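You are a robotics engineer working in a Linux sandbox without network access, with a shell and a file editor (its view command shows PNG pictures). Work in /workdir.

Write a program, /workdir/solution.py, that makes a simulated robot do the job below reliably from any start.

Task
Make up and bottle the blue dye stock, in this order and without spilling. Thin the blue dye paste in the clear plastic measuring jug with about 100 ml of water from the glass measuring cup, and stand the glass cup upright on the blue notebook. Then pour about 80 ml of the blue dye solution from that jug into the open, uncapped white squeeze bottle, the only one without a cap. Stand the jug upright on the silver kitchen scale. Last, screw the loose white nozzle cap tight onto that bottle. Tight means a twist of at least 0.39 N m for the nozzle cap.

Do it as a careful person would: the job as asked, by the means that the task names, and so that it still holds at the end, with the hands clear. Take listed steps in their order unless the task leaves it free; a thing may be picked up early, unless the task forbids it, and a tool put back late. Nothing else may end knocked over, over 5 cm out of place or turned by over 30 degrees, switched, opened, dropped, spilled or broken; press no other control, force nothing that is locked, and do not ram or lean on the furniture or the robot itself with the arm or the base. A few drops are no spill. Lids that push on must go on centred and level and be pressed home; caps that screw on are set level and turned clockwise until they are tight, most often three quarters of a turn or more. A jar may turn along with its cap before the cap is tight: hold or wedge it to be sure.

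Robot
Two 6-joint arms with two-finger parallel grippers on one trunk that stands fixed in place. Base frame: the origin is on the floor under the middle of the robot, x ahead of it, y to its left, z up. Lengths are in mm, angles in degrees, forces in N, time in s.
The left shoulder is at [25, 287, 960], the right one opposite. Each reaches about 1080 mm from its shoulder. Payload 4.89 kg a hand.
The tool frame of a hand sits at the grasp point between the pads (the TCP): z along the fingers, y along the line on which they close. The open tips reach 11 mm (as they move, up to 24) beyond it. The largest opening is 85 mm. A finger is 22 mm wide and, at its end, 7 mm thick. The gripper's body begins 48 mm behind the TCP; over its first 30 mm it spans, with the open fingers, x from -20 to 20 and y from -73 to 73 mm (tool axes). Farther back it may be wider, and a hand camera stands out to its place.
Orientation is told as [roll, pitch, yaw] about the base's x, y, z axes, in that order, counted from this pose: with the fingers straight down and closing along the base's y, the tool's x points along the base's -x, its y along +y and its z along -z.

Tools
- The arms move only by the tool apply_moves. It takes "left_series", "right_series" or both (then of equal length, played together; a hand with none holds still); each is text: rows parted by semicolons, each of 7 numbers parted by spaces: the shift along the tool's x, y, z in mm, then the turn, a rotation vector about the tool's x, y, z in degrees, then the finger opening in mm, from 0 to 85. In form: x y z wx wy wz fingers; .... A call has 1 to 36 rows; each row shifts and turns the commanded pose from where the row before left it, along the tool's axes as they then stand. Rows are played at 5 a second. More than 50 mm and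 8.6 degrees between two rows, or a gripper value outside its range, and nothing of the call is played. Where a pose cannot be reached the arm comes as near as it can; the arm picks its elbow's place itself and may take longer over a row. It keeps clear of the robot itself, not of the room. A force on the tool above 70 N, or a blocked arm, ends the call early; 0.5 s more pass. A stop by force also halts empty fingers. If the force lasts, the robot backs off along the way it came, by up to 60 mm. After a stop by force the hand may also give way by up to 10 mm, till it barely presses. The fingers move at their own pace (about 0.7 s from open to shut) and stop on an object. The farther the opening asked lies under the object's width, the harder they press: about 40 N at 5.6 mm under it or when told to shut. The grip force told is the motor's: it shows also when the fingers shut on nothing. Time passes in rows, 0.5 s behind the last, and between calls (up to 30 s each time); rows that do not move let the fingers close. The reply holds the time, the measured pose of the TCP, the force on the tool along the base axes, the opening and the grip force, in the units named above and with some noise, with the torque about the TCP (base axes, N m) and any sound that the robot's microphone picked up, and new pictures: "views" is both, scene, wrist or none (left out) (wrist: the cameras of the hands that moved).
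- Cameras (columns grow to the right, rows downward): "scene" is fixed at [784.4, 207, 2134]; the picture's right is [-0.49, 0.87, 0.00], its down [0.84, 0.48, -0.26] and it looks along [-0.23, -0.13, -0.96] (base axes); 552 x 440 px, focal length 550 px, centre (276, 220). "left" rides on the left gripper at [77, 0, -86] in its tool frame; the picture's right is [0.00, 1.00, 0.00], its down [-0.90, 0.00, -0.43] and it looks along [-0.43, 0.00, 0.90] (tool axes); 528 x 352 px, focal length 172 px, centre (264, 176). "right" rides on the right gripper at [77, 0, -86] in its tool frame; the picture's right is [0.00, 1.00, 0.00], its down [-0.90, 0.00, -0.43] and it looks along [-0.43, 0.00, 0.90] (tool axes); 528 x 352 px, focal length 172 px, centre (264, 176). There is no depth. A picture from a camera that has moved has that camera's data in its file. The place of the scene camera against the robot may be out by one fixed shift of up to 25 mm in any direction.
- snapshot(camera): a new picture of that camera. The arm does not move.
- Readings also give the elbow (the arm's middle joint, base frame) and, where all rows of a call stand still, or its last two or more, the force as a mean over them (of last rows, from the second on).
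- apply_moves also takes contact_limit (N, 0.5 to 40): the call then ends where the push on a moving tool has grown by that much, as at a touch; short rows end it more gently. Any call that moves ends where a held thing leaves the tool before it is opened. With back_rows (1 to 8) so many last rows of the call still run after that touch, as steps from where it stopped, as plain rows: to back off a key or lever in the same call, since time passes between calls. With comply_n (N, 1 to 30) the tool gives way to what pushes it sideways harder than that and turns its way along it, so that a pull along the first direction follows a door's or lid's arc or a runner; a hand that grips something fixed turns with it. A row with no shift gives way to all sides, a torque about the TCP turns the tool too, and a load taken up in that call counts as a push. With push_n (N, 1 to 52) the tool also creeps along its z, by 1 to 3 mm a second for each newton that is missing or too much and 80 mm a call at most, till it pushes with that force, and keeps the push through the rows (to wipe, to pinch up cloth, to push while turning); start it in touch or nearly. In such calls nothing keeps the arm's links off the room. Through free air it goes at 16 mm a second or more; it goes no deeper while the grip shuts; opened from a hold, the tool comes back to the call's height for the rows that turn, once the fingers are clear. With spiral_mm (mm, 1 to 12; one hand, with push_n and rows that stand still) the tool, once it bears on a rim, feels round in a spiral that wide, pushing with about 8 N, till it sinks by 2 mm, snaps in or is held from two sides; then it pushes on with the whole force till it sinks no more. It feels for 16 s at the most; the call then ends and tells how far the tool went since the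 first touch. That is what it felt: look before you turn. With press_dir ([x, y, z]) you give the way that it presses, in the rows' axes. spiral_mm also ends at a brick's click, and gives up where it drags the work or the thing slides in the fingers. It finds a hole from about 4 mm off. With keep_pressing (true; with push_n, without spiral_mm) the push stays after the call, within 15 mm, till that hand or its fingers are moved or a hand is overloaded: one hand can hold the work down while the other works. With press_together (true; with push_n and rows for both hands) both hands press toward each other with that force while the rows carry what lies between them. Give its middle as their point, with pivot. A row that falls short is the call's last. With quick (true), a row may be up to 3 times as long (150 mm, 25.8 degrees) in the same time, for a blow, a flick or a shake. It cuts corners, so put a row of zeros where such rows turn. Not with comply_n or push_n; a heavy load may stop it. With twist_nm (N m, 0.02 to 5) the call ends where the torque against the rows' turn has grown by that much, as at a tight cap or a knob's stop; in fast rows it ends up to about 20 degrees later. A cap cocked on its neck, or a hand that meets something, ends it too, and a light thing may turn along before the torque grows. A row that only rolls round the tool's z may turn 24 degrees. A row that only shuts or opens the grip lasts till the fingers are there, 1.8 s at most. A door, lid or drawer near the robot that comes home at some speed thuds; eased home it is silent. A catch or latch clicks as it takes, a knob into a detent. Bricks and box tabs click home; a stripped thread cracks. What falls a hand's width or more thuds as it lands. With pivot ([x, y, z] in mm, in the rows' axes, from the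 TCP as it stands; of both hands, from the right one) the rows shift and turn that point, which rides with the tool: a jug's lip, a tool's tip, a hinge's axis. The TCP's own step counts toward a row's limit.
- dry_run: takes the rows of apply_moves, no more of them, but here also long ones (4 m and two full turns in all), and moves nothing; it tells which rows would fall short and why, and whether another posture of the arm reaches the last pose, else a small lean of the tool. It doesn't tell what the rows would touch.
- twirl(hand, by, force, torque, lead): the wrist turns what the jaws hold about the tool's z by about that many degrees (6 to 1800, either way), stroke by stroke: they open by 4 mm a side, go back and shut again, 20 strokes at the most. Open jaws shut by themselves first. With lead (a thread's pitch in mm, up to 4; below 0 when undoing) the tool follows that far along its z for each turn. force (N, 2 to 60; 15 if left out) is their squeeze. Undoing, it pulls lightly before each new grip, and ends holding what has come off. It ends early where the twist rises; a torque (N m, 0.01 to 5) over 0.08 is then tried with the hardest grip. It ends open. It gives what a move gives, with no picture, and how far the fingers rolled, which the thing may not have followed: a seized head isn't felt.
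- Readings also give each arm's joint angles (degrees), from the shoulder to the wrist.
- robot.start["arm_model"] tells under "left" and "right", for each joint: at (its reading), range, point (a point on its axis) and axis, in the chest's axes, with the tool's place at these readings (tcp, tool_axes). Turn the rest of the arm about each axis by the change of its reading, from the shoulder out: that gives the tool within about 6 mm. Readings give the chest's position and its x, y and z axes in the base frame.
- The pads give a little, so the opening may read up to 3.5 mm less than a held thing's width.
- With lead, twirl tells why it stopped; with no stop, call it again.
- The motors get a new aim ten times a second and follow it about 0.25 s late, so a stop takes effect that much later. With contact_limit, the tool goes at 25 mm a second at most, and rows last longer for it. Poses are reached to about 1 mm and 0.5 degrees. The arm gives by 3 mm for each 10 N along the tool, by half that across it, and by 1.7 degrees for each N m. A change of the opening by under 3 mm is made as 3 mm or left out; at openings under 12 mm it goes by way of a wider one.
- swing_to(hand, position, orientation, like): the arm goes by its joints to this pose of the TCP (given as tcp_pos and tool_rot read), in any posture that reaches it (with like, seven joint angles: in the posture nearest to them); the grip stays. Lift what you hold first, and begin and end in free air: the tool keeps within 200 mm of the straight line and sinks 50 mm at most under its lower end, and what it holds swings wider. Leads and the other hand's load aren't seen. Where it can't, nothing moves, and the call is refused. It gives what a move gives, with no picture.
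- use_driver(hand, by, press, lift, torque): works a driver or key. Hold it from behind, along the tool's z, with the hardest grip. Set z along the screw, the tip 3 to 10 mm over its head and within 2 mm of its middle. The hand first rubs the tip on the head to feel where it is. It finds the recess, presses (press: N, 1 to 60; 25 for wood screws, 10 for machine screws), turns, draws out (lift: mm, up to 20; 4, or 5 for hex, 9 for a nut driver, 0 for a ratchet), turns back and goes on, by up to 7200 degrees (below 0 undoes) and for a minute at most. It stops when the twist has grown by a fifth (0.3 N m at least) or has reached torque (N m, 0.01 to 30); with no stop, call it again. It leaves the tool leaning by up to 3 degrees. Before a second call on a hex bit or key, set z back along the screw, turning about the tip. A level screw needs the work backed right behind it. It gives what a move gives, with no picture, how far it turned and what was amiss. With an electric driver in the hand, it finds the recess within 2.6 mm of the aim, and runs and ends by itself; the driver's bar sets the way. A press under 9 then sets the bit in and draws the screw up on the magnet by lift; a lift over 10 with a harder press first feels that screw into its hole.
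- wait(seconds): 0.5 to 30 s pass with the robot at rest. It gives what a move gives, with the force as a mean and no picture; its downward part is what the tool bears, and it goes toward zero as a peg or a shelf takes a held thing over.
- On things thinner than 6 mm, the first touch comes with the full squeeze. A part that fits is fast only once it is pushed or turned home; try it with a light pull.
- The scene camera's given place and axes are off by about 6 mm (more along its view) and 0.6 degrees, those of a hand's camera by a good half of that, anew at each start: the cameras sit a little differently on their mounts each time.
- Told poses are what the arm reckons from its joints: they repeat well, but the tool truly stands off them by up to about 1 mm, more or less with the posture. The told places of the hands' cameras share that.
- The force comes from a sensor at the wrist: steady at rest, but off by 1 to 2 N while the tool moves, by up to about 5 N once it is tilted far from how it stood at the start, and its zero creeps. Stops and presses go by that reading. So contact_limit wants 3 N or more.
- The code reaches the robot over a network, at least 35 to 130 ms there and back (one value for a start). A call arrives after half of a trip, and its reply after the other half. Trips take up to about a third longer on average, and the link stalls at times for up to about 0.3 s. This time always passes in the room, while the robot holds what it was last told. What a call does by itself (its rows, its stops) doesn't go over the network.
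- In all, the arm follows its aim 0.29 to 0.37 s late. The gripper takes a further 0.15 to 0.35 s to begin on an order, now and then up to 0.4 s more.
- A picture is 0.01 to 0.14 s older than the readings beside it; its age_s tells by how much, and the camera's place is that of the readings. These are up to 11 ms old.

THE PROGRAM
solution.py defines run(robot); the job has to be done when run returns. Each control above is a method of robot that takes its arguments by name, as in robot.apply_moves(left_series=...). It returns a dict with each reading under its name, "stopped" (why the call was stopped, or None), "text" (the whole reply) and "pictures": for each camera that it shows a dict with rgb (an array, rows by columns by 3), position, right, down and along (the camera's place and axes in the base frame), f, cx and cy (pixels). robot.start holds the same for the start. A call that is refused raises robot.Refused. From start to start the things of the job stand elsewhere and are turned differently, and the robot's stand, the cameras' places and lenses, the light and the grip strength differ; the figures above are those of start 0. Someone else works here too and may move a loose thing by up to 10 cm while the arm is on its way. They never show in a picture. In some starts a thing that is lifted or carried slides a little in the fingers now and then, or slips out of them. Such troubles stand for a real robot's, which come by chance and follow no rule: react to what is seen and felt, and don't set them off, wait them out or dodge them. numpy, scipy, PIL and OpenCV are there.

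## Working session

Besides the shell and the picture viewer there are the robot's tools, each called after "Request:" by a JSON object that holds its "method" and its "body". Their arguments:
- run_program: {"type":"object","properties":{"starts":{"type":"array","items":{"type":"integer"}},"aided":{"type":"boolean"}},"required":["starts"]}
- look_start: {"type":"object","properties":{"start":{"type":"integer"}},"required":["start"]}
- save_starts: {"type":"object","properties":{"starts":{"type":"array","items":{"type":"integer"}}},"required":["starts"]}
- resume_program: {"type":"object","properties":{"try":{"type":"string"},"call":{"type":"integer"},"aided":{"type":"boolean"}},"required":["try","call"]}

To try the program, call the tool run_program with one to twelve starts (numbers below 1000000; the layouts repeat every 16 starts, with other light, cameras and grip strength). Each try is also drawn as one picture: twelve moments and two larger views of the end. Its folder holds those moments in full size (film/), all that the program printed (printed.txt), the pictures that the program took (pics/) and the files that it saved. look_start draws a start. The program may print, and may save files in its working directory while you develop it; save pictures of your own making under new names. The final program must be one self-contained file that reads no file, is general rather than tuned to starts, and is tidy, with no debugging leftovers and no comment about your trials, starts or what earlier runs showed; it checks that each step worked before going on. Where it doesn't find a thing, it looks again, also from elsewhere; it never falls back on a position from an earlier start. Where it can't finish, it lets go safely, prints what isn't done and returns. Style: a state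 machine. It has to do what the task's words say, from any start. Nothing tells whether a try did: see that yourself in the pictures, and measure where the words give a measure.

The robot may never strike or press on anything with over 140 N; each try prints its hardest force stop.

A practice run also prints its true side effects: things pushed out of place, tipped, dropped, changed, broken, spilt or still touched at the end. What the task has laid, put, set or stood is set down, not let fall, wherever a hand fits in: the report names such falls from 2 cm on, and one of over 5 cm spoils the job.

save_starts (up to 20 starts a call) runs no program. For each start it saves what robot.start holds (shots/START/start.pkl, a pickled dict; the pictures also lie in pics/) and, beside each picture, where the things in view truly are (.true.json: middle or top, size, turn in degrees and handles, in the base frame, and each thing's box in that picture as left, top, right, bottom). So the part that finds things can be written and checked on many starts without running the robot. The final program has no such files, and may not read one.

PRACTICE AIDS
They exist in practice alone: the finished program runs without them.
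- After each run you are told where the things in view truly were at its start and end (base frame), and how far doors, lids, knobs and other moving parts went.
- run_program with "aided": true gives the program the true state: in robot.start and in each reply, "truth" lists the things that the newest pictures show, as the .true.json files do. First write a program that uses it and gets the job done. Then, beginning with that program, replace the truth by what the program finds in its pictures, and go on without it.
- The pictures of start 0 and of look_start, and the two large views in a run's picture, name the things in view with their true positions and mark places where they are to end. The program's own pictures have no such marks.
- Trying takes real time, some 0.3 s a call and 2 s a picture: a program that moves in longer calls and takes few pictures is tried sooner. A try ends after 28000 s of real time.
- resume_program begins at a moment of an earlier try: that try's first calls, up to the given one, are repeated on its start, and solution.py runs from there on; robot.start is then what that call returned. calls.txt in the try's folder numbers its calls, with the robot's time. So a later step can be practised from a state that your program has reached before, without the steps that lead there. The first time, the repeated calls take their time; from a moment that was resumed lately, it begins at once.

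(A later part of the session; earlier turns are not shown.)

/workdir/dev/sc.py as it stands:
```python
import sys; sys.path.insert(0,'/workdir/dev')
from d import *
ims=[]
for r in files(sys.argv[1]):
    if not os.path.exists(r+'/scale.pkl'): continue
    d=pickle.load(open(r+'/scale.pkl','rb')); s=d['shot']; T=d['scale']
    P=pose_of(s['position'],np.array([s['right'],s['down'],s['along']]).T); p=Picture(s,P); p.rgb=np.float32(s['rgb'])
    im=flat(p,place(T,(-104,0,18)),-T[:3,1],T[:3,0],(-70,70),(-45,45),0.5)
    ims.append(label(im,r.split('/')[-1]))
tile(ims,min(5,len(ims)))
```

```bash
cd /workdir; sed -n 1,380p src/c_task.py
```

```text
# ---------------------------------------------------------------- the work cell

POSTS = {
    "cup": lambda pose: vessel_posts(CUP, pose),
    "jug": lambda pose: vessel_posts(JUG, pose),
    "bottle": bottle_posts,
    "cap": lambda pose: [post(pose[:3, 3], CAP_RADIUS, pose[2, 3] + CAP_HEIGHT)],
    "notebook": lambda pose: [],
    "scale": lambda pose: [],
}
TOPS = {"notebook": NOTEBOOK_HEIGHT, "scale": SCALE_HEIGHT, "jug": JUG.height, "cup": CUP.height,
        "bottle": BOTTLE_HEIGHT, "cap": CAP_HEIGHT}
RESTS = {"notebook": (75, 104), "scale": (91, 84)}      # half the sizes of the tops on which things can stand
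WORK_AREA = (730, 50, COUNTER), (260, 640)              # its middle, and how far it reaches along x and y
CUP_SPHERES, JUG_SPHERES = vessel_spheres(CUP), vessel_spheres(JUG)
SCREENS = {"cup": CUP_SPHERES, "jug": np.array([[0, 0, 10, JUG.foot]]), "cap": CAP_SPHERES}    # what blocks the view
NOTHING = np.array([[0.0, 0.0, -1e4, 0.0]])             # a sphere that is in nobody's way
# Overviews for the left hand (the right one mirrors them): x, y, height, yaw and lean of the tool.
OVERVIEWS = ([(660, 420, 1260, 0, 6), (700, 400, 1240, -90, 8), (740, 120, 1230, 0, -4)],
             [(560, 520, 1230, 0, 0), (780, 220, 1210, -45, 0), (620, 140, 1230, 0, 20)])


def viewpoints(target, sights, distances, leans=(0, 20), rolls=range(0, 360, 30)):
    """Tool poses from which the hand's camera has a target in the free part of its picture, along
    sights (heading and dip).  The later a distance or lean stands in its list, the higher its cost."""
    poses, costs = [], []
    for sight, (i, distance), (j, lean) in itertools.product(sights, enumerate(distances), enumerate(leans)):
        aim = shift(*target) @ turn("z", sight[0]) @ turn("y", 90 + sight[1]) @ shift(0, 0, -distance)
        mount = turn("y", lean) @ shift(*-CAMERA)
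        poses += [aim @ turn("z", roll) @ mount for roll in rolls]
        costs += [25.0 * i + 8.0 * j] * len(rolls)
    return np.array(poses), np.array(costs)


def spots_on(centre, load):
    """Tool poses that stand a load upright on a point, turned every way."""
    return np.array([shift(*centre) @ turn("z", yaw) @ load.grasp for yaw in range(0, 360, 15)])


def cheapest(choices, costs, what):
    """The possible choices, the cheapest first."""
    ranked = [choices[i] for i in np.argsort(costs) if np.isfinite(costs[i])]
    if not ranked:
        raise Trouble(f"no way to {what}")
    return ranked


class Cell:
    """The robot, and what it knows of the things around it."""

    def __init__(self, robot):
        self.robot, self.readings = robot, dict(robot.start)
        self.arms = {hand: Arm(self, hand) for hand in HANDS}
        self.last_aim = None    # the arm that was sent somewhere last, and the pose
        self.mounts = dict.fromkeys(HANDS, NOMINAL_MOUNT)
        self.finger_views = {hand: [] for hand in HANDS}
        self.things = {}        # the poses of the things of the job that are found and not in a hand
        self.origins = {}       # where each thing was picked up
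        self.capped = []        # the poses of the other bottles
        self.doubts = {}        # for a thing, the last pose that a second look did not bear out
        self.mirages = []       # names and poses of things that were not found on a closer look

    def call(self, method, **arguments):
        try:
            reply = getattr(self.robot, method)(**arguments)
        except self.robot.Refused as refusal:
            raise Trouble(f"{method} was refused: {refusal}") from None
        self.readings.update(reply)
        return reply

    def holder(self, name):
        return next((arm for arm in self.arms.values() if arm.load and arm.load.name == name), None)

    def top_of(self, name):
        return place(self.things[name], (0, 0, TOPS[name]))

    def posts(self, ignore=()):
        groups = [POSTS[name](pose) for name, pose in self.things.items() if name not in ignore]
        return sum(groups + [bottle_posts(pose, CAPPED_HEIGHT) for pose in self.capped], [])

    def obstacles(self, ignore=()):
        """The known things, and wide posts for whatever may stand behind and beside those of the job."""
        known = [pose[:2, 3] for pose in (*self.things.values(), *self.origins.values())]
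        if not known:
            return self.posts(ignore)
        right, (back, left) = np.min(known, 0)[1] - 110, np.max(known, 0) + 110
        back, top = max(back, min((pose[0, 3] for pose in self.capped), default=0)), COUNTER + TALL
        beside = [post((back - 100, y), 200, top) for y in (max(left, 560) + 200, min(right, -560) - 200)]
        return self.posts(ignore) + [post((back + 3000, 0), 3000, top)] + beside

    # -- seeing

    def picture(self, arm):
        """A new picture of a hand's camera.  The first ones with open fingers tell how the camera sits."""
        picture = Picture(self.call("snapshot", camera=arm.hand)["pictures"][arm.hand])
        views = self.finger_views[arm.hand]
        if arm.opening > 84 and len(views) < 8:
            views.append(picture)
            self.mounts[arm.hand] = true_mount(views)
        picture.pose = arm.pose @ self.mounts[arm.hand]
        return picture

    def view(self, arm, depth):
        """A new picture in which the parts of the robot up to a depth are blanked out."""
        picture = self.picture(arm)
        spheres = np.vstack([each.spheres(load=each.load and each.load._replace(spheres=SCREENS[each.load.name]))
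                             for each in self.arms.values()])
        picture.hide(spheres[norm(spheres[:, :3] - picture.eye, axis=1) < depth])
        return picture

    def overview(self, arm, views):
        """Pictures of the counter from high above it."""
        side, shots = 1 if arm.hand == "left" else -1, []
        for x, y, z, yaw, lean in views:
            arm.travel([standing(x, side * y, side * yaw, z) @ turn("y", lean) @ DOWN], floor=COUNTER + TALL - 20)
            shots.append((self.view(arm, 300), arm.pose))
        arm.park()
        for picture, tool in shots:
            picture.pose = tool @ self.mounts[arm.hand]
        return [picture for picture, _ in shots]

    def search(self, name, pictures, spots, belief=None):
        """The pose at which pictures show a thing standing near one of some spots, or None."""
        spots[:, 2] = COUNTER
        for rest in set(RESTS) & set(self.things) - {name}:
            spots[(np.abs(place(inv(self.things[rest]), spots)[:, :2]) < RESTS[rest]).all(1), 2] += TOPS[rest]
        if name not in RESTS:
            spots = spots[gap_to_posts(spots[:, None], 10, self.posts((name, "cap"))) > 0]
        found = sightings(pictures, LOOKS[name], spots, 4 if belief is None else 2, belief)
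        found = [(score - 0.15 * sum(kind == name and apart(pose, mirage) < 30 for kind, mirage in self.mirages), pose)
                 for score, pose in found if score > LOOKS[name].least]
        return max(found, key=lambda sighting: sighting[0])[1] if found else None

    def survey(self, views):
        """Look over the counter for the things that are not found yet, and for those to keep clear of."""
        pictures = [picture for arm in self.arms.values() for picture in self.overview(arm, views)]
        self.capped += [pose for pose in capped_bottles(pictures)
                        if all(apart(pose, other) > 25 for other in self.capped)]
        for name in [name for name in TOPS if name not in self.things]:
            pose = self.search(name, pictures, grid(*WORK_AREA, LOOKS[name].step + 2))
            if pose is not None:
                self.things[name] = pose

    def spot(self, name, arm, reach=130.0):
        """The pose at which a hand's camera sees a thing near where it is believed to be, or None."""
        belief, depth = self.things[name], norm(place(arm.pose, CAMERA) - self.top_of(name)) + 40
        return self.search(name, [self.view(arm, depth)], grid(belief[:3, 3], (reach, reach), LOOKS[name].step), belief)

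    def confirm(self, name, arm, tolerance, turned=180):
        """Check that a thing is still where it was, within a distance and an angle, and correct its place
        across the line of sight.  A place that has been doubted once and found again is not doubted anew."""
        belief, pose = self.things[name], self.spot(name, arm)
        if pose is not None:
            across = np.cross(UP, belief[:3, 3] - place(arm.pose, CAMERA))
            aside = (pose - belief)[:3, 3] @ across * across / (across @ across + 1e-6)
            twist = abs(wrap(yaw_of(pose) - yaw_of(belief)))
            if max(norm(aside), apart(pose, belief) / 3) < tolerance and twist <= turned:
                self.things[name] = shift(*aside) @ belief
                return
        if name not in self.doubts or apart(belief, self.doubts[name]) > 5:
            self.doubts[name], self.things[name] = belief, belief if pose is None else pose
            raise Trouble(f"the {name} is not where it was seen")

    def inspect(self, name, arm):
        """Find out exactly where a thing stands, from close above it; where it does not show, look from higher up."""
        close, far = (130, 165, 200, 240, 290), (280, 240, 200)
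        distances = close
        for _ in range(5):
            poses, costs = viewpoints(self.top_of(name), [(0, 90)], distances)
            costs += arm.strain(poses, floor=COUNTER + CAPPED_HEIGHT - 60) + arm.effort(poses)
            arm.travel(cheapest(poses, costs, f"look at the {name}")[:8])
            belief, pose = self.things[name], self.spot(name, arm, 130 if distances is close else 200)
            if pose is None and distances is far:
                break
            self.things[name] = belief if pose is None else pose
            if pose is not None and distances is close and apart(pose, belief) < 20:
                return pose
            distances = far if pose is None else close
        self.mirages.append((name, self.things.pop(name)))
        raise Trouble(f"the {name} is not found")

    def scout(self, name, arm):
        """Carry the load upright to where the hand's camera sees a thing past it, and check that it is there."""
        centre, picture = self.top_of(name), self.view(arm, 250)
        poses = np.concatenate([spots_on(centre + reach * heading(angle) + height * UP, arm.load)
                                for angle in range(0, 360, 45) for reach, height in ((90, 140), (160, 90), (230, 150))])
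        outline = place(self.things[name], np.vstack([curve.points for curve in LOOKS[name].curves]))
        hidden = np.isnan(picture.values("bright", np.array([place(arm.pose @ inv(pose), outline) for pose in poses])))
        costs = 200 * hidden.mean(1) + norm(poses[:, :3, 3] - centre, axis=1) / 10
        arm.travel(cheapest(poses, costs + arm.strain(poses) + arm.effort(poses), f"look at the {name}")[:8])
        self.confirm(name, arm, 10)

    def regauge(self, arm):
        """See how the load lies in the hand now."""
        grasp, _ = slipped(self.picture(arm), arm.load.name, arm.pose, arm.load.grasp)
        arm.load = arm.load._replace(grasp=grasp)


# ---------------------------------------------------------------- ways to hold things

def grasp_along(point, yaw, dip, roll=0.0):
    """The tool at a point, its fingers along a heading and dipped; with no roll, the camera is below."""
    return shift(*point) @ turn("z", yaw) @ turn("y", 90 + dip) @ turn("z", roll)


def cap_grasp(yaw, lean):
    """Fingers around the cap's skirt, their tips just clear of what the cap stands on."""
    height = fingertip(2 * CAP_RADIUS) * math.cos(math.radians(lean)) + 11 * math.sin(math.radians(abs(lean))) + 1.5
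    return standing(0, 0, yaw, CAP_SKIRT / 2) @ turn("y", lean) @ shift(0, 0, height - CAP_SKIRT / 2) @ DOWN


def bar_grasp(reach, lean):
    """Fingers on the top bar of the jug's handle, so near its wall that the jug cannot swing."""
    return standing(-reach, 0, 180, 100) @ turn("y", lean) @ DOWN


def strap_grasp(side, dip, height):
    """Fingers from the side on both faces of the upright part of the jug's handle."""
    return shift(-88, 0, height) @ turn("y", 2.8) @ grasp_along((0, 0, 0), side, dip, 180) @ shift(0, 0, -14)


# For each thing its loads, each with a cost.  The cup is held by its wall, deep in the hand.
LOADS = {
    "cup": [(abs(skew) * 0.8, Load("cup", CUP_SPHERES, standing(0, 0, side + skew, 54.5) @ DOWN, 78.5, 85))
            for skew in range(-48, 49, 12) for side in (0, 180)],
    "jug": [(3 * abs(lean - 8), Load("jug", JUG_SPHERES, bar_grasp(reach, lean), 22.5, 50))
            for reach, lean in ((67, 8), (68, 0), (70, 16))]
    + [(15 + abs(dip - 25), Load("jug", JUG_SPHERES, strap_grasp(side, dip, height), 6.0, 22))
       for dip, height in ((12, 76), (25, 76), (38, 68)) for side in (90, -90)],
    "cap": [(3 * abs(lean), Load("cap", CAP_SPHERES, cap_grasp(yaw, lean), 2 * CAP_RADIUS, 58))
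            for lean in (0, 8, -8, 15, -15, 22, -22) for yaw in range(0, 360, 15)],
}
UPRIGHT_CAP = LOADS["cap"][0][1]
APPROACH = {"cup": 58.0, "jug": 45.0, "cap": 45.0}      # the fingers come in on a thing from so far back


# ---------------------------------------------------------------- pouring

@dataclass
class Pour:
    """One pouring step, and the account of how much has run over."""
    source: str
    vessel: Vessel
    target: str
    volume: float
    mouth: float        # the height of the lip's path, in the target's frame
    back: float         # how far the lip stays before the middle of the target's mouth
    edge: float         # the radius of that mouth
    tilts: tuple        # from a tilt at which nothing runs yet to one that empties the vessel
    content: Callable   # reads the volume in the target from a picture
    sight: tuple        # from where to watch: the height looked at, dips and distances
    base: float         # what the target holds at first
    stock: float        # about what the source holds at first,
    doubt: float        # and by how much that may be off
    poured: float = 0.0
    left: float = 0.0   # in the source, as far as its tilt tells
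    outset: tuple = ()  # as the vessel begins to tilt: the target's reading and the volume poured
    readings: tuple = ()    # since then: pairs of the volume seen to have run, and the tilt

    def pose(self, target, angle, tilt):
        """The vessel as it pours along a heading, its lip as low as the near edge of the mouth allows."""
        vessel = self.vessel
        lean = min(math.radians(tilt) + math.atan2(vessel.lip - vessel.foot, vessel.height), math.pi / 2)
        lip = place(target, (0, 0, self.mouth + (self.edge - self.back) / math.tan(lean))) - self.back * heading(angle)
        return shift(*lip) @ turn("z", angle) @ turn("y", tilt) @ shift(-vessel.lip, 0, -vessel.lip_height)

    def stages(self, target, angle):
        """The vessel as it waits above the mouth, and then at ever larger tilts."""
        return np.array([raised(self.pose(target, angle, self.tilts[0] - 3), 20)]
                        + [self.pose(target, angle, tilt) for tilt in self.tilts])

    def yield_at(self, tilt):
        """ml for each degree of tilt."""
        return max(1.5, (holds(self.vessel, tilt - 1) - holds(self.vessel, tilt + 3)) / 4)

    def next_tilt(self, tilt):
        """A tilt that lets a part of the missing volume run out."""
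        drain = max(holds(self.vessel, tilt) - self.left - 20, 0) + np.clip(0.7 * (self.volume - self.poured), 3, 22)
        return min(tilt + min(drain / self.yield_at(tilt), 8), self.tilts[-1])

    def begin(self, seen):
        """Open the account with a reading of the target from the present point of view."""
        expected = self.base + self.poured
        self.outset = seen if abs(seen - expected) < 18 else expected, self.poured
        self.left, self.readings = self.stock - self.poured, ()

    def account(self, seen, tilt):
        """Enter a reading of the target, and tell whether it agrees with the others.  The vessel's shape
        gives what it keeps at each tilt; what it held is fitted to the readings.  The later ones count
        more; a single odd one does not count, but repeated ones overrule all else."""
        zero, poured = self.outset
        if seen > 0 or self.poured < 10:
            self.readings += ((seen - zero, tilt),)
        odds = np.linspace(-2.5, 2.5, 301)
        stocks, cost = self.stock - poured + self.doubt * odds, 1.4 * odds ** 2 / (odds ** 2 + 0.8)
        for age, (gain, then) in enumerate(reversed(self.readings)):
            miss = (np.maximum(0, stocks - holds(self.vessel, then)) - gain) ** 2
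            cost += 0.65 ** age * miss / (miss + 100)
        gain = max(0.0, stocks[cost.argmin()] - holds(self.vessel, tilt))
        self.poured, self.left = poured + gain, stocks[cost.argmin()] - gain
        return abs(seen - zero - gain) < 7


# ---------------------------------------------------------------- the job

Step = namedtuple("Step", "words thing state pour rest")


class Job:
    """The state machine.  Each state does one step, checks it, and returns the next state."""

    def __init__(self, robot):
        self.cell = Cell(robot)
        self.things, self.arms = self.cell.things, list(self.cell.arms.values())
        self.water = Pour("cup", CUP, "jug", WATER_ML, mouth=JUG.height + 15, back=25, edge=JUG.lip + 4,
                          tilts=(22, 42, 62, 82), content=jug_content, sight=(45, (40, 33, 57), (220, 270, 320)),
                          base=PASTE_ML, stock=160, doubt=70)
        self.dye = Pour("jug", JUG, "bottle", DYE_ML, mouth=BOTTLE_HEIGHT + 6, back=6, edge=NECK_RADIUS,
                        tilts=(48, 58, 68, 77), content=bottle_content, sight=(95, (15, 25, 35), (230, 280, 330)),
                        base=0, stock=PASTE_ML + WATER_ML, doubt=50)
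        self.steps = [
            Step("thin the paste with water", "cup", self.pour, self.water, "notebook"),
            Step("stand the glass cup on the notebook", "cup", self.stand, None, "notebook"),
            Step("pour the dye into the bottle", "jug", self.pour, self.dye, "scale"),
            Step("stand the jug on the scale", "jug", self.stand, None, "scale"),
            Step("screw the cap tight onto the bottle", "cap", self.seat_cap, None, "bottle")]
        self.failures = Counter()       # by the number of steps that were left
        self.overviews = itertools.cycle(OVERVIEWS)
        self.turner = None              # while the cap is on the bottle: the arm that has set it there
        self.turned = 0.0               # and how far it has turned it

    def run(self):
        state = self.choose
        while state:
            try:
                state = state()
            except Trouble as trouble:
                print(f"{state.__name__}: {trouble}")
                arm, aim = self.cell.last_aim
                arm.misses.append(aim)
                self.failures[len(self.steps)] += 1
                state = self.recover if self.failures[len(self.steps)] < 8 else self.give_up

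    # -- weighing the options

    def pour_costs(self, arm, load, pour):
        """Headings, and for each the cost of pouring that way."""
        angles, target = np.arange(-180, 180, 10), self.things[pour.target]
        poses = np.concatenate([pour.stages(target, angle) for angle in angles]) @ load.grasp
        costs = arm.strain(poses, load=load, ignore=(load.name, pour.target), avoid=NOTHING)
        gaps = gap_to_posts(*arm.body(poses, load=load), POSTS[pour.target](target))
        costs += np.where(gaps > 3, 8 * np.maximum(0, 16 - gaps), np.inf)
        joints = np.nan_to_num(posture(arm.hand, poses)[0]).reshape(len(angles), -1, 6)
        smooth = np.abs(np.diff(joints, axis=1)).max((1, 2)) < 60
        return angles, np.where(smooth, costs.reshape(len(angles), -1).max(1), np.inf)

    def spot_costs(self, arm, load, centre, rest):
        """Tool poses that set a load down on a point, and the cost of each."""
        spots = spots_on(centre, load)
        room = dict(load=load, opening=load.opening, ignore=(load.name, rest), floor=COUNTER - 15, avoid=NOTHING)
        ways = (spots, raised(spots, 45), spots @ shift(0, 0, -70))
        return spots, np.max([arm.strain(way, **room) for way in ways], axis=0)

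    def load_cost(self, arm, load, step):
        """The cost of taking a thing in a certain way and doing with it what is left to do."""
        grasp = self.things[load.name] @ load.grasp
        way = np.array([grasp, grasp @ shift(0, 0, -APPROACH[load.name]), raised(grasp, CLUTTER)])
        cost = arm.strain(way, opening=load.opening, ignore=(load.name,), floor=COUNTER - 25, avoid=NOTHING).max()
        if not np.isfinite(cost):
            return cost
        cost += arm.effort(way[:1])[0] / 2
        resting = self.spot_costs(arm, load, self.cell.top_of(step.rest), step.rest)[1].min()
        if step.pour:   # a hand that can pour but does not reach the resting place leaves that to the other
            return cost + self.pour_costs(arm, load, step.pour)[1].min() + min(resting, 120)
        return cost + resting

    def can_turn(self, arm, bottle):
        """Whether an arm reaches far enough to stand upright over a bottle's cap."""
```

```bash
cd /workdir; sed -n 381,730p src/c_task.py
```

```text
        poses = spots_on(place(bottle, (0, 0, BOTTLE_HEIGHT)), UPRIGHT_CAP)
        return (slack(posture(arm.hand, poses)[0]) > 3).any()

    # -- handling

    def take(self, arm, load):
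        """Move in on a thing, grip it and lift it clear of the low things around it."""
        name, back = load.name, shift(0, 0, -APPROACH[load.name])
        if arm.order != load.opening:
            arm.grip(load.opening)
        arm.travel([self.things[name] @ load.grasp @ back], floor=COUNTER + 10)
        self.cell.confirm(name, arm, 5, turned=12)
        goal = self.things[name] @ load.grasp
        if arm.gaps(line(arm.pose, goal), ignore=(name,), floor=COUNTER - 25).min() < 1:
            raise Trouble(f"no room for the fingers at the {name}")
        arm.settle(goal @ back)
        arm.spread = load.opening
        if arm.move(goal, GENTLE, touch=4):
            raise Trouble(f"the fingers met something on the way to the {name}")
        arm.grip(0)
        if abs(arm.opening - load.width) > 4:
            raise Trouble(f"the fingers did not close on the {name}")
        arm.load = load._replace(width=arm.opening)
        self.cell.origins[name] = self.things.pop(name)
        arm.move(raised(goal, CLUTTER + 5), GENTLE)
        self.cell.regauge(arm)

    def carry(self, arm, centre, rest):
        """Bring the load upright above a point, turned as it suits the arm."""
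        spots, costs = self.spot_costs(arm, arm.load, centre, rest)
        spots = cheapest(spots, costs + arm.effort(spots), f"set the {arm.load.name} down")
        arm.travel([raised(spot, CLUTTER + 5) for spot in spots[:10]])

    def set_down(self, arm, centre):
        """Lower the load on a point until it stands, and let go."""
        name, yaw = arm.load.name, yaw_of(arm.held_pose)
        for height in (30, 12):
            arm.move(raised(shift(*centre) @ turn("z", yaw) @ arm.load.grasp, height), GENTLE)
            self.cell.regauge(arm)
        goal = shift(*centre) @ turn("z", yaw) @ arm.load.grasp
        if not (arm.move(raised(goal, 8), (3, 1.5), touch=4) or arm.move(raised(goal, -10), (2, 1), touch=4)):
            arm.move(raised(goal, CLUTTER), GENTLE)
            raise Trouble(f"the {name} does not come to stand")
        arm.let_go()
        self.things[name] = standing(*self.things[name][:2, 3], yaw, centre[2])

    def put_back(self, arm):
        centre = self.cell.origins[arm.load.name][:3, 3]
        self.carry(arm, centre, None)
        self.set_down(arm, centre)

    def tilt_back(self, arm, pour):
        """Turn a pouring vessel about its lip until nothing runs, and lift it off the mouth."""
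        lip = shift(pour.vessel.lip, 0, pour.vessel.lip_height)
        about, angle = arm.held_pose @ lip, tilt_of(arm.held_pose) - pour.tilts[0]
        if angle > 0:
            arm.follow(np.array([raised(about @ turn("y", -angle * t), 22 * t) @ inv(lip) @ arm.load.grasp
                                 for t in np.linspace(0, 1, 8)[1:]]), (10, 3.5))
            arm.move(raised(arm.pose, 15), CARRY)

    def take_post(self, watcher, pour, angle, stages):
        """Bring the free hand's camera to where it sees the target from the side of the pour, out of
        the way of the arm that pours."""
        height, dips, distances = pour.sight
        target, worker = place(self.things[pour.target], (0, 0, height)), watcher.other
        swept = worker.spheres(stages)
        offs = list(itertools.product((90, -90, 70, -70, 110, -110, 50, -50, 130, -130, 25, -25), range(len(dips))))
        poses, costs = viewpoints(target, [(angle + 180 + off, dips[k]) for off, k in offs], distances,
                                  leans=(10, 20), rolls=range(0, 360, 45))
        costs += np.repeat([abs(abs(off) - 90) / 2 + 10 * k for off, k in offs], len(poses) // len(offs))
        eyes = poses[:, :3, :3] @ CAMERA + poses[:, :3, 3]
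        to_middle, to_foot = (end + np.linspace(0.2, 1, 14)[:, None] * (eyes - end)[:, None]
                              for end in (target, target - (height - 10) * UP))
        costs[gap_to_posts(to_foot, 20.0, self.cell.obstacles((pour.target, "cap"))) < 0] += 60
        costs[gap_to_spheres(to_middle, 10.0, swept) < 0] += 100
        costs += watcher.strain(poses, avoid=np.vstack([swept, worker.spheres()])) + watcher.effort(poses)
        watcher.travel(pose for pose in cheapest(poses, costs, f"watch the {pour.target}")[:20]
                       if worker.plan(stages[0], avoid=watcher.spheres(pose[None])) is not None)

    def hold_bottle(self, arm):
        """Grip the bottle from the side, below its shoulder."""
        if arm.spread:
            return
        grips, costs = [], []
        for yaw, dip, height in itertools.product(range(-180, 180, 10), (35, 25, 45), (85, 70, 100)):
            grips.append(grasp_along(place(self.things["bottle"], (0, 0, height)), yaw, dip))
            costs.append(abs(dip - 35) / 2 + abs(height - 85) / 3)
        grips, back = np.array(grips), shift(0, 0, -80)
        turning = arm.other.spheres(spots_on(self.cell.top_of("bottle"), UPRIGHT_CAP)[::2])
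        room = dict(ignore=("bottle", "cap"), floor=COUNTER + 20, avoid=turning)
        costs += np.maximum(arm.strain(grips, **room), arm.strain(grips @ back, **room)) + arm.effort(grips)
        grip = arm.travel([grip @ back for grip in cheapest(grips, costs, "hold the bottle")[:20]],
                          floor=COUNTER + 20) @ inv(back)
        self.cell.confirm("bottle", arm, 6)
        grip[:2, 3] = self.things["bottle"][:2, 3]
        arm.settle(grip @ back)
        arm.spread = 85
        if arm.move(grip, GENTLE, touch=4):
            raise Trouble("the fingers met something on the way to the bottle")
        arm.grip(2 * BOTTLE_RADIUS - 9)
        if abs(arm.opening - 2 * BOTTLE_RADIUS) > 5:
            raise Trouble("the fingers did not close on the bottle")

    def twist_cap(self, by):
        """Give the cap on the held bottle one stroke; returns why it ended early, if it did."""
        arm, around = self.turner, shift(*self.cell.top_of("bottle")) @ raised(UPRIGHT_CAP.grasp, -CAP_SUNK)
        arm.grip(UPRIGHT_CAP.opening)
        if not arm.spread:
            poses = np.array([raised(around, CAP_HEIGHT) @ turn("z", angle) for angle in range(0, 360, 30)])
            arm.travel(cheapest(poses, arm.strain(poses) + arm.effort(poses), "reach the cap"))
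            arm.spread = arm.order
        arm.settle(around @ turn("z", step_between(around, arm.pose)[5]))
        arm.roll_to(by / 2)
        reply = self.cell.call("twirl", hand=arm.hand, by=by, force=15, torque=CAP_TORQUE,
                               lead=math.copysign(CAP_PITCH, by))
        self.turned += reply.get("fingers rolled", 0)
        return reply["stopped"] or ""

    def free_hands(self):
        """Take the hands that hold nothing out of the way, the higher one first."""
        idle = sorted((arm for arm in self.arms if not arm.load), key=lambda arm: -arm.pose[2, 3])
        for arm in idle:
            if arm.spread:
                arm.let_go()
        for arm in idle:
            arm.park()

    def empty_hands(self):
        """Put what is held back where it came from."""
        for arm in self.arms:
            if arm.load:
                self.put_back(arm)
                self.free_hands()

    def missing(self):
        """The things that the steps ahead need and that are not found."""
        needed = {name for step in self.steps for name in (step.thing, step.rest)}
        return [name for name in TOPS if name in needed and name not in self.things and not self.cell.holder(name)]

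    # -- states

    def choose(self):
        if not self.steps:
            return self.finish
        if self.turner:
            return self.tighten_cap
        if self.missing():
            return self.survey
        return self.steps[0].state if self.cell.holder(self.steps[0].thing) else self.fetch

    def survey(self):
        """Look over the counter with empty hands, each time from other places."""
        self.empty_hands()
        self.cell.survey(next(self.overviews))
        if self.missing():
            raise Trouble(f"not found: {', '.join(self.missing())}")
        return self.choose

    def fetch(self):
        """Pick up the thing that the next step needs, in the way that suits what is to come."""
        step = self.steps[0]
        near, far = self.arms if self.things[step.thing][1, 3] > 0 else self.arms[::-1]
        far.park()
        self.cell.inspect(step.thing, near)
        options = [(arm, load) for arm in (near, far) for _, load in LOADS[step.thing]]
        costs = [extra + cost + self.load_cost(arm, load, step)
                 for arm, extra in ((near, 0), (far, 30)) for cost, load in LOADS[step.thing]]
        arm, load = cheapest(options, costs, f"take the {step.thing}")[0]
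        arm.other.park()
        self.take(arm, load)
        return self.choose

    def pour(self):
        """Tilt the vessel over its target step by step, while the other hand's camera reads the level."""
        cell, pour = self.cell, self.steps[0].pour
        arm = cell.holder(pour.source)
        watcher, tilt = arm.other, pour.tilts[0]
        target = cell.inspect(pour.target, watcher)

        def at(tilt):
            return pour.pose(target, angle, tilt) @ arm.load.grasp

        angles, costs = self.pour_costs(arm, arm.load, pour)
        costs += arm.effort(np.array([pour.pose(target, angle, tilt) @ arm.load.grasp for angle in angles])) / 2
        for angle in cheapest(angles, costs, f"pour into the {pour.target}")[:8]:
            stages = pour.stages(target, angle) @ arm.load.grasp
            if arm.plan(stages[0], avoid=NOTHING) is not None:
                break
        else:
            raise Trouble(f"no clear way to the {pour.target}")
        self.take_post(watcher, pour, angle, stages)
        cell.confirm(pour.target, watcher, 8)
        excess = pour.content(cell.picture(watcher), self.things[pour.target]) - pour.base - pour.poured
        if excess > 18 and self.failures[len(self.steps)] < 2:
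            raise Trouble(f"something blue is in the way of reading the level in the {pour.target}")
        arm.travel(stages[:1])
        cell.confirm(pour.target, watcher, 5)
        watched, self.things[pour.target] = self.things[pour.target], target
        pour.begin(pour.content(cell.picture(watcher), watched))
        cell.regauge(arm)
        arm.move(at(tilt), GENTLE)
        for _ in range(30):
            cell.regauge(arm)
            before = min(tilt, tilt_of(arm.held_pose) + 0.5)
            tilt = pour.next_tilt(before)
            speed = 4, min(1, 3 / pour.yield_at(tilt))
            arm.follow(np.array([at(t) for t in np.linspace(before, tilt, 4)[1:]]), speed)
            for _ in range(3):
                cell.call("wait", seconds=1.5)
                if pour.account(pour.content(cell.picture(watcher), watched), tilt):
                    break
            if pour.poured > pour.volume - 2.5 or tilt == pour.tilts[-1]:
                break
        self.tilt_back(arm, pour)
        if pour.poured < 0.88 * pour.volume:    # to go on, take a new hold of the vessel
            self.free_hands()
            self.put_back(arm)
            raise Trouble(f"only {pour.poured:.0f} ml have run into the {pour.target}")
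        if pour.poured > 1.15 * pour.volume:
            print(f"{pour.poured:.0f} ml went into the {pour.target} instead of {pour.volume:.0f} ml")
        self.dye.stock = PASTE_ML + self.water.poured
        self.steps.pop(0)
        watcher.park()
        return self.choose

    def stand(self):
        """Stand the held vessel in the middle of its resting place."""
        cell, step = self.cell, self.steps[0]
        arm = cell.holder(step.thing)
        if not np.isfinite(self.spot_costs(arm, arm.load, self.cell.top_of(step.rest), step.rest)[1]).any():
            self.put_back(arm)
            return self.choose
        cell.regauge(arm)
        cell.scout(step.rest, arm)
        self.carry(arm, cell.top_of(step.rest), step.rest)
        self.set_down(arm, cell.top_of(step.rest))
        if apart(cell.inspect(step.thing, arm), self.things[step.rest]) > 45:
            raise Trouble(f"the {step.thing} does not stand in the middle of the {step.rest}")
        self.steps.pop(0)
        return self.choose

    def seat_cap(self):
        """With the bottle held by the other hand, lower the cap level on its neck."""
        cell = self.cell
        arm = cell.holder("cap")
        arm.park()
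        cell.inspect("bottle", arm.other)
        self.hold_bottle(arm.other)
        cell.inspect("bottle", arm)
        self.carry(arm, cell.top_of("bottle") - 20 * UP, "bottle")
        mouth = shift(*cell.top_of("bottle")) @ turn("z", yaw_of(arm.held_pose))
        for height in (20, 6):
            cell.regauge(arm)
            arm.move(raised(mouth, height) @ arm.load.grasp, GENTLE)
        cell.regauge(arm)
        arm.settle(raised(mouth, 6) @ arm.load.grasp, 0.3)
        seated = arm.move(raised(mouth, -12) @ arm.load.grasp, (1, 1), touch=4)
        cell.regauge(arm)
        if seated and arm.held_pose[2, 3] > mouth[2, 3] - 3:      # it bears on the rim: feel for the neck
            height = arm.pose[2, 3]
            arm.play(np.zeros((3, 6)), push_n=8, spiral_mm=6, press_dir=list(-arm.pose[2, :3]))
            seated = arm.pose[2, 3] < height - 3 or arm.held_pose[2, 3] < mouth[2, 3] - 3
        if not seated:
            arm.move(raised(arm.pose, 40), GENTLE)
            raise Trouble("the cap does not go over the neck")
        self.things["cap"], arm.load = arm.held_pose, None
        self.turner, self.turned = arm, 0.0
        return self.tighten_cap

    def tighten_cap(self):
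        """Turn the cap clockwise until the twist rises early in a stroke.  A cocked cap binds too soon."""
        if not self.can_turn(self.turner, self.things["bottle"]):
            return self.bring_in_reach
        self.hold_bottle(self.turner.other)
        for _ in range(9):
            before = self.turned
            if "rose to the torque" in self.twist_cap(140) and self.turned < before + 30:
                if self.turned < 270:
                    break
                self.steps.pop(0)
                return self.choose
        return self.take_cap_off

    def bring_in_reach(self):
        """Leave the turning to the nearer arm; the other one draws the bottle toward it as far as needed."""
        self.free_hands()
        self.turner = self.arms[int(self.things["bottle"][1, 3] < 0)]
        holder, toward = self.turner.other, heading(150 if self.turner.hand == "left" else -150)
        self.hold_bottle(holder)
        draws = [shift(*distance * toward) for distance in range(0, 150, 5)]
        hover = raised(self.things["bottle"], CAP_HEIGHT)
        draw = next((draw for draw in draws if self.can_turn(self.turner, draw @ hover)), draws[0])
        grip = holder.pose
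        holder.follow(np.array([raised(grip, 4), draw @ raised(grip, 4), draw @ grip]), GENTLE)
        self.things.update({name: draw @ self.things[name] for name in ("bottle", "cap")})
        if not self.can_turn(self.turner, self.things["bottle"]):
            raise Trouble("the bottle is out of reach")
        return self.tighten_cap

    def take_cap_off(self):
        """Undo a cap that does not run on the thread and lift it off, to set it on anew."""
        arm = self.turner
        free = any("come off" in self.twist_cap(-140) for _ in range(5))
        arm.grip(0)
        held = abs(arm.opening - UPRIGHT_CAP.width) < 2.5
        if held and not free:
            raise Trouble("the cap is stuck before it is tight")
        self.turner = None
        del self.things["cap"]
        if not held:
            raise Trouble("the cap is not on the bottle")
        arm.load = UPRIGHT_CAP
        arm.move(raised(arm.pose, 40), GENTLE)
        raise Trouble("the cap did not run on the thread")

    def finish(self):
        self.free_hands()
        print("done")

    def recover(self):
        """Get into a safe state from which the step can be tried again."""
        pour = self.steps[0].pour if self.steps else None
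        arm = pour and self.cell.holder(pour.source)
        if arm:
            self.tilt_back(arm, pour)
        self.free_hands()
        if self.failures[len(self.steps)] % 3 == 0:
            self.empty_hands()
        elif arm:
            self.carry(arm, self.cell.origins[pour.source][:3, 3], None)
        return self.choose

    def give_up(self):
        """Put down what is held, withdraw, and tell what is not done."""
        try:
            self.recover()
            self.empty_hands()
        except Trouble as trouble:
            print(f"withdrawing: {trouble}")
        print("not done:", "; ".join(step.words for step in self.steps) or "clearing the hands")


def run(robot):
    Job(robot).run()
```

```bash
cd /workdir; export OMP_NUM_THREADS=1 OPENBLAS_NUM_THREADS=1; python3 dev/sc.py '029*'; cat dev/logger.py; python3 dev/lg.py '029_start1003 029_start1014' 2>&1 | head -5; python3 dev/lg.py '029_start1003'
```

```text
# ---- dev overlay: logging
import pickle, sys, time, traceback
_LOG = open('log.txt', 'w')
def log(*a):
    print(*[np.round(x, 1) if isinstance(x, (np.ndarray, float)) else x for x in a], file=_LOG, flush=True)
class _Truth:
    NAMES = {'glass measuring cup': 'cup', 'plastic measuring jug': 'jug', 'notebook': 'notebook', 'kitchen scale pan': 'scale'}
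    def __init__(s): s.seen = {}; s.fresh = set()
    def update(s, things, clock):
        s.fresh = set()
        for t in things:
            n = s.NAMES.get(t['name'])
            if t['name'] in ('squeeze bottle', 'nozzle cap'):
                n = 'bottle' if t['name'] == 'squeeze bottle' else 'cap'
                if 'jug' not in s.seen: continue
                if not hasattr(s, 'off'): s.off = np.array(s.seen['jug']['centre'][:2]) - (565, -61)
                if min(norm(t['centre'][:2] - s.off - p) for p in ((902, -31), (917, 86), (907, 269), (964, 171), (978, 62))) < 12 or t['centre'][0] - s.off[0] > 930: continue
            if n and n not in s.fresh:
                s.seen[n] = t; s.fresh.add(n)
    def pose(s, n):
        t = s.seen[n]
        if n == 'scale': return standing(*t['top'][:2], t['yaw'] + 90)
        d = {'cup': 12.2, 'jug': 17.5}.get(n, 0) * heading(t['yaw'])
        return standing(t['centre'][0] + d[0], t['centre'][1] + d[1], t['yaw'], t['foot_top_z'][0])
TRUTH = _Truth()
_call, _picture, _init, _plan = Cell.call, Cell.picture, Cell.__init__, Arm.plan
_N = Counter()
def _state():
    f = sys._getframe(); names = []
    while f.f_code.co_name != 'run': names.append(f.f_code.co_name); f = f.f_back
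    return [n for n in names if not n.startswith('_') and n not in ('picture', 'call')][::-1]
def _init2(self, robot):
    _init(self, robot); TRUTH.update(robot.start.get('truth', []), 0)
_LAST = {}
def _watch(self):
    held = {a.load.name: a for a in self.arms.values() if a.load}
    for n in TRUTH.fresh:
        t = TRUTH.seen[n]
        if n in held:
            a = held[n]; h = a.held_pose
            c = place(h, {'cup': (-12.2, 0, 43), 'jug': (-17.5, 0, 56), 'cap': (0, 0, 17), 'bottle': (0, 0, 81)}[n])
            v = np.r_[(t['centre'] - c) @ h[:3, :3], t['tilt'] - tilt_of(h)]; k = n + ' held'
            if norm(v - _LAST.get(k, 0)) > 2.5:
                log('  HELD call', _N['call'], n, 'err', v, 'tilt', tilt_of(h), 'z', h[2, 3], 'w', a.opening, 'F', a.reading('wrist_force'), list(a.reading('wrist_torque'))); _LAST[k] = v
            _LAST.pop(n, None)
        else:
            v = np.r_[t.get('centre', t.get('top')), t.get('tilt', 0)]; _LAST.pop(n + ' held', None)
            if n in _LAST and norm(v - _LAST[n]) > 2.5: log('  MOVED call', _N['call'], '/'.join(_state()), n, _LAST[n], '->', v, t['yaw'])
            if n not in _LAST or norm(v - _LAST[n]) > 2.5: _LAST[n] = v
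def _call2(self, method, **kw):
    r = _call(self, method, **kw); _N['call'] += 1
    if 'truth' in r and r.get('pictures'): TRUTH.update(r['truth'], 0); _watch(self)
    st = _state()
    st = st or ['?']
    if st[0] != _N['state']: _N['state'] = st[0]; log('==', st[0], 'call', _N['call'], 't', self.readings['clock'], 'cpu', time.process_time())
    sound = [l for l in r['text'].split('\n') if 'sound' in l.lower()]
    if r['stopped'] or sound or 'out of reach' in r['text']: log('  call', _N['call'], '/'.join(st), (r['stopped'] or '')[:110], sound, [l for l in r['text'].split('\n') if 'out of reach' in l], *[self.arms[h].pose[:3, 3] for h in HANDS])
    if method == 'twirl': log('  twirl', r.get('fingers rolled'), r.get('strokes'), *[self.arms[h].pose[:3, 3] for h in HANDS])
    if 'grip' in st and max(self.readings[h + '_finger_force'] for h in HANDS) > 5: log('  grip', *[(self.readings[h + '_grip_width'], self.readings[h + '_finger_force']) for h in HANDS])
    return r
def _picture2(self, arm):
    p = _picture(self, arm); _N['pic'] += 1; cam = arm.hand
    shot = dict(self.readings['pictures'][cam]); name = f"{_N['pic']:03d}_{cam}_{'-'.join(_state())}"
    rec = dict(shot=shot, pose=p.pose, cam=cam, truth={k: dict(v) for k, v in TRUTH.seen.items()}, fresh=set(TRUTH.fresh), all=self.readings.get('truth'),
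               things=dict(self.things), tools={h: a.pose for h, a in self.arms.items()}, openings={h: a.opening for h, a in self.arms.items()},
               loads={h: a.load and (a.load.name, a.load.grasp) for h, a in self.arms.items()}, clock=self.readings['clock'], call=_N['call'])
    pickle.dump(rec, open(name + '.pkl', 'wb'))
    return p
def _plan2(self, goal, *a, **kw):
    t = time.process_time(); r = _plan(self, goal, *a, **kw); t = time.process_time() - t
    if r is None or t > 2: log('  plan', self.hand, goal[:3, 3], 'none' if r is None else len(r), 'cpu', t)
    return r
Cell.call, Cell.picture, Cell.__init__, Arm.plan = _call2, _picture2, _init2, _plan2
_run = run
def run(robot):
    try: _run(robot)
    except Exception: log(traceback.format_exc()); print('CRASH')
    log('end cpu', time.process_time(), 'calls', _N['call'], 'pics', _N['pic'])

_account, _take, _print, _stand = Pour.account, Job.take, print, Job.set_down
def _account2(self, seen, tilt):
    r = _account(self, seen, tilt); log('  pour', self.target, 'tilt', float(tilt), 'seen', float(seen - self.outset[0] + self.outset[1]), 'poured', float(self.poured), 'stock', float(self.left)); return r
_begin = Pour.begin
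def _begin2(self, seen):
    _begin(self, seen); log('  base', float(seen))
Pour.begin = _begin2
def _take2(self, arm, load):
    log('  take', arm.hand, load.name, [i for i, (c, l) in enumerate(LOADS[load.name]) if l is load]); _take(self, arm, load)
def _stand2(self, arm, centre):
    _stand(self, arm, centre)
    if 'jug' in self.things and apart(self.things['jug'], self.things['scale']) < 60:
        self.cell.call('wait', seconds=1); r = self.cell.call('snapshot', camera='scene'); pickle.dump(dict(shot=r['pictures']['scene'], scale=self.things['scale']), open('scale.pkl', 'wb'))
def print(*a, **k):
    _print(*a, **k)
    if 'file' not in k: log('PRINT', *a)
Pour.account, Job.take, Job.set_down = _account2, _take2, _stand2

_search, _sightings, _slipped, _choose = Cell.search, sightings, slipped, Job.choose
_S = []
def sightings(*a, **k):
    _S[:] = _sightings(*a, **k); return list(_S)
def _search2(self, name, pictures, spots, belief=None):
    r = _search(self, name, pictures, spots, belief); err = ''
    if r is not None and name in TRUTH.seen:
        T = TRUTH.pose(name); err = np.r_[(r - T)[:2, 3], wrap(yaw_of(r) - yaw_of(T)) * bool(LOOKS[name].yaws)]
    log('  see', _N['pic'], '/'.join(_state()[:-1]), name, 'NONE' if r is None else '', ' '.join('%.2f' % s for s, p in _S), 'err', err, '' if name in TRUTH.fresh else 'stale')
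    return r
def slipped(picture, name, tool, grasp):
    g, s = _slipped(picture, name, tool, grasp)
    if g is not grasp or s < 0.4 or name == 'cap': log('  gauge', _N['pic'], name, '%.2f' % s, step_between(grasp, g))
    return g, s
def _dump(job, tag):
    c = job.cell
    S = dict(steps=len(job.steps), pours=[(p.base, p.stock, p.poured) for p in (job.water, job.dye)], turner=job.turner and job.turner.hand, v=2, truth=TRUTH.seen,
             cell={k: getattr(c, k) for k in ('things', 'origins', 'capped', 'mounts')}, arms={h: (a.order, a.spread, a.load and tuple(a.load)) for h, a in c.arms.items()})
    pickle.dump(S, open(f"state_{_N['call']:03d}_{tag}.pk", 'wb'))
def _restore(job, path):
    S = pickle.load(open(path, 'rb')); c = job.cell; job.steps = job.steps[len(job.steps) - max(1, S['steps'] - ('v' not in S)):]; TRUTH.seen.update(S['truth']); TRUTH.__dict__.pop('off', 0)
    TRUTH.off = np.array(S['cell']['origins'].get('jug', S['cell']['things'].get('jug'))[:2, 3]) - (550, -70)
    for p, v in zip((job.water, job.dye), S['pours']): p.base, p.stock, p.poured = v
    for k, v in S['cell'].items(): setattr(c, k, v)
    for h, (o, s, l) in S['arms'].items(): a = c.arms[h]; a.order, a.spread, a.load = o, s, l and Load(*l); c.finger_views[h] = [None] * 8
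    job.things = c.things; job.turner = S['turner'] and c.arms[S['turner']]; _N['call'] = int(path.split('state_')[1][:3]); c.call('wait', seconds=0.5)
def choose(self):
    r = _choose(self); _dump(self, r.__name__); return r
Cell.search, Job.choose = _search2, choose
##### 029_start1003
 gauge 9 cup 0.43 [-1. 0.1 1.6 1. -0.3 -0.4]
 base 28.5
 gauge 15 cup 0.45 [ 3.3 -0.5 -2.7 0.2 1.6 0. ]
     30.0:1(0) 38.0:4(4) 44.0:32(29) 49.2:51(51)
 gauge 24 cup 0.47 [-1. 0.5 -0.1 -0.1 -1.1 0.1]
     53.7:66(70) 57.8:84(86) 59.8:93(94) 60.6:93(96)
 gauge 32 cup 0.39 [ 0. 0. 0. -0. 0. -0.]
     61.3:99(99)
 gauge 34 cup 0.36 [ 0. 0. 0. -0. 0. -0.]
 gauge 37 cup 0.52 [-0.1 -1.4 1.1 0.3 0.9 -0.2]
 see 43 pour/inspect bottle NONE 0.19 0.08 err stale
 see 44 pour/inspect bottle NONE 0.23 0.12 err stale
PRINT pour: the bottle is not found
 gauge 55 jug 0.77 [-1.2 0.1 -7.8 0.4 9. -0.1]
 see 56 pour/inspect bottle 0.37 0.10 err stale
PRINT pour: no way to pour into the bottle
 see 57 pour/inspect bottle 0.33 0.17 err stale
PRINT pour: no way to pour into the bottle
 gauge 62 jug 0.71 [ -3.1 -0.3 -19.6 0.8 10.9 0.7]
PRINT pour: no way to pour into the bottle
 see 64 pour/inspect bottle 0.34 0.19 err stale
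PRINT pour: no way to pour into the bottle
 see 65 pour/inspect bottle 0.35 0.18 err stale
PRINT pour: no way to pour into the bottle
 gauge 70 jug 0.78 [-0.8 0.4 -1.1 0.2 -0. -0.1]
 see 71 pour/inspect bottle NONE 0.23 0.13 err stale
 see 72 pour/inspect bottle NONE 0.30 0.18 err stale
PRINT pour: the bottle is not found
 see 84 pour/inspect bottle 0.31 0.14 err stale
 base 0.0
     56.0:0 59.1:0 61.3:25(24) 63.6:38(41) 66.2:62(62) 67.8:73(74) 68.5:79(79)
 see 106 stand/scout/confirm scale 0.48 0.18 err stale
 gauge 112 cap 0.57 [-0. 0. 0. -0. 0. -0.]
 gauge 116 cap 0.70 [-0. 0. 0. -0. 0. -0.]
 gauge 117 cap 0.72 [-0. 0. 0. -0. 0. -0.]
 gauge 118 cap 0.75 [-0. 0. 0. -0. 0. -0.]
 call 343 seat_cap (left hand):  [] [] [ 759.4 64.7 1086.7] [761.6 66.6 969.9]
 gauge 119 cap 0.75 [-0. 0. 0. -0. 0. -0.]
 call 345 seat_cap/play (left hand): it sank and bears again, or is held from two sides; the commanded pose is now th [] [] [ 758.2 65.7 1081.2] [761.4 66.6 969.9]
  twirl 140.0 2  twirl 140.0 2  twirl 140.0 2 call 363 tighten_cap/twist_cap the twist at the wrist rose to the torque asked for [] [] [ 761.2 65.5 1075.6] [761.6 66.6 970. ]
  twirl 18.0 2PRINT done
end cpu 88.3 calls 370 pics 119
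```

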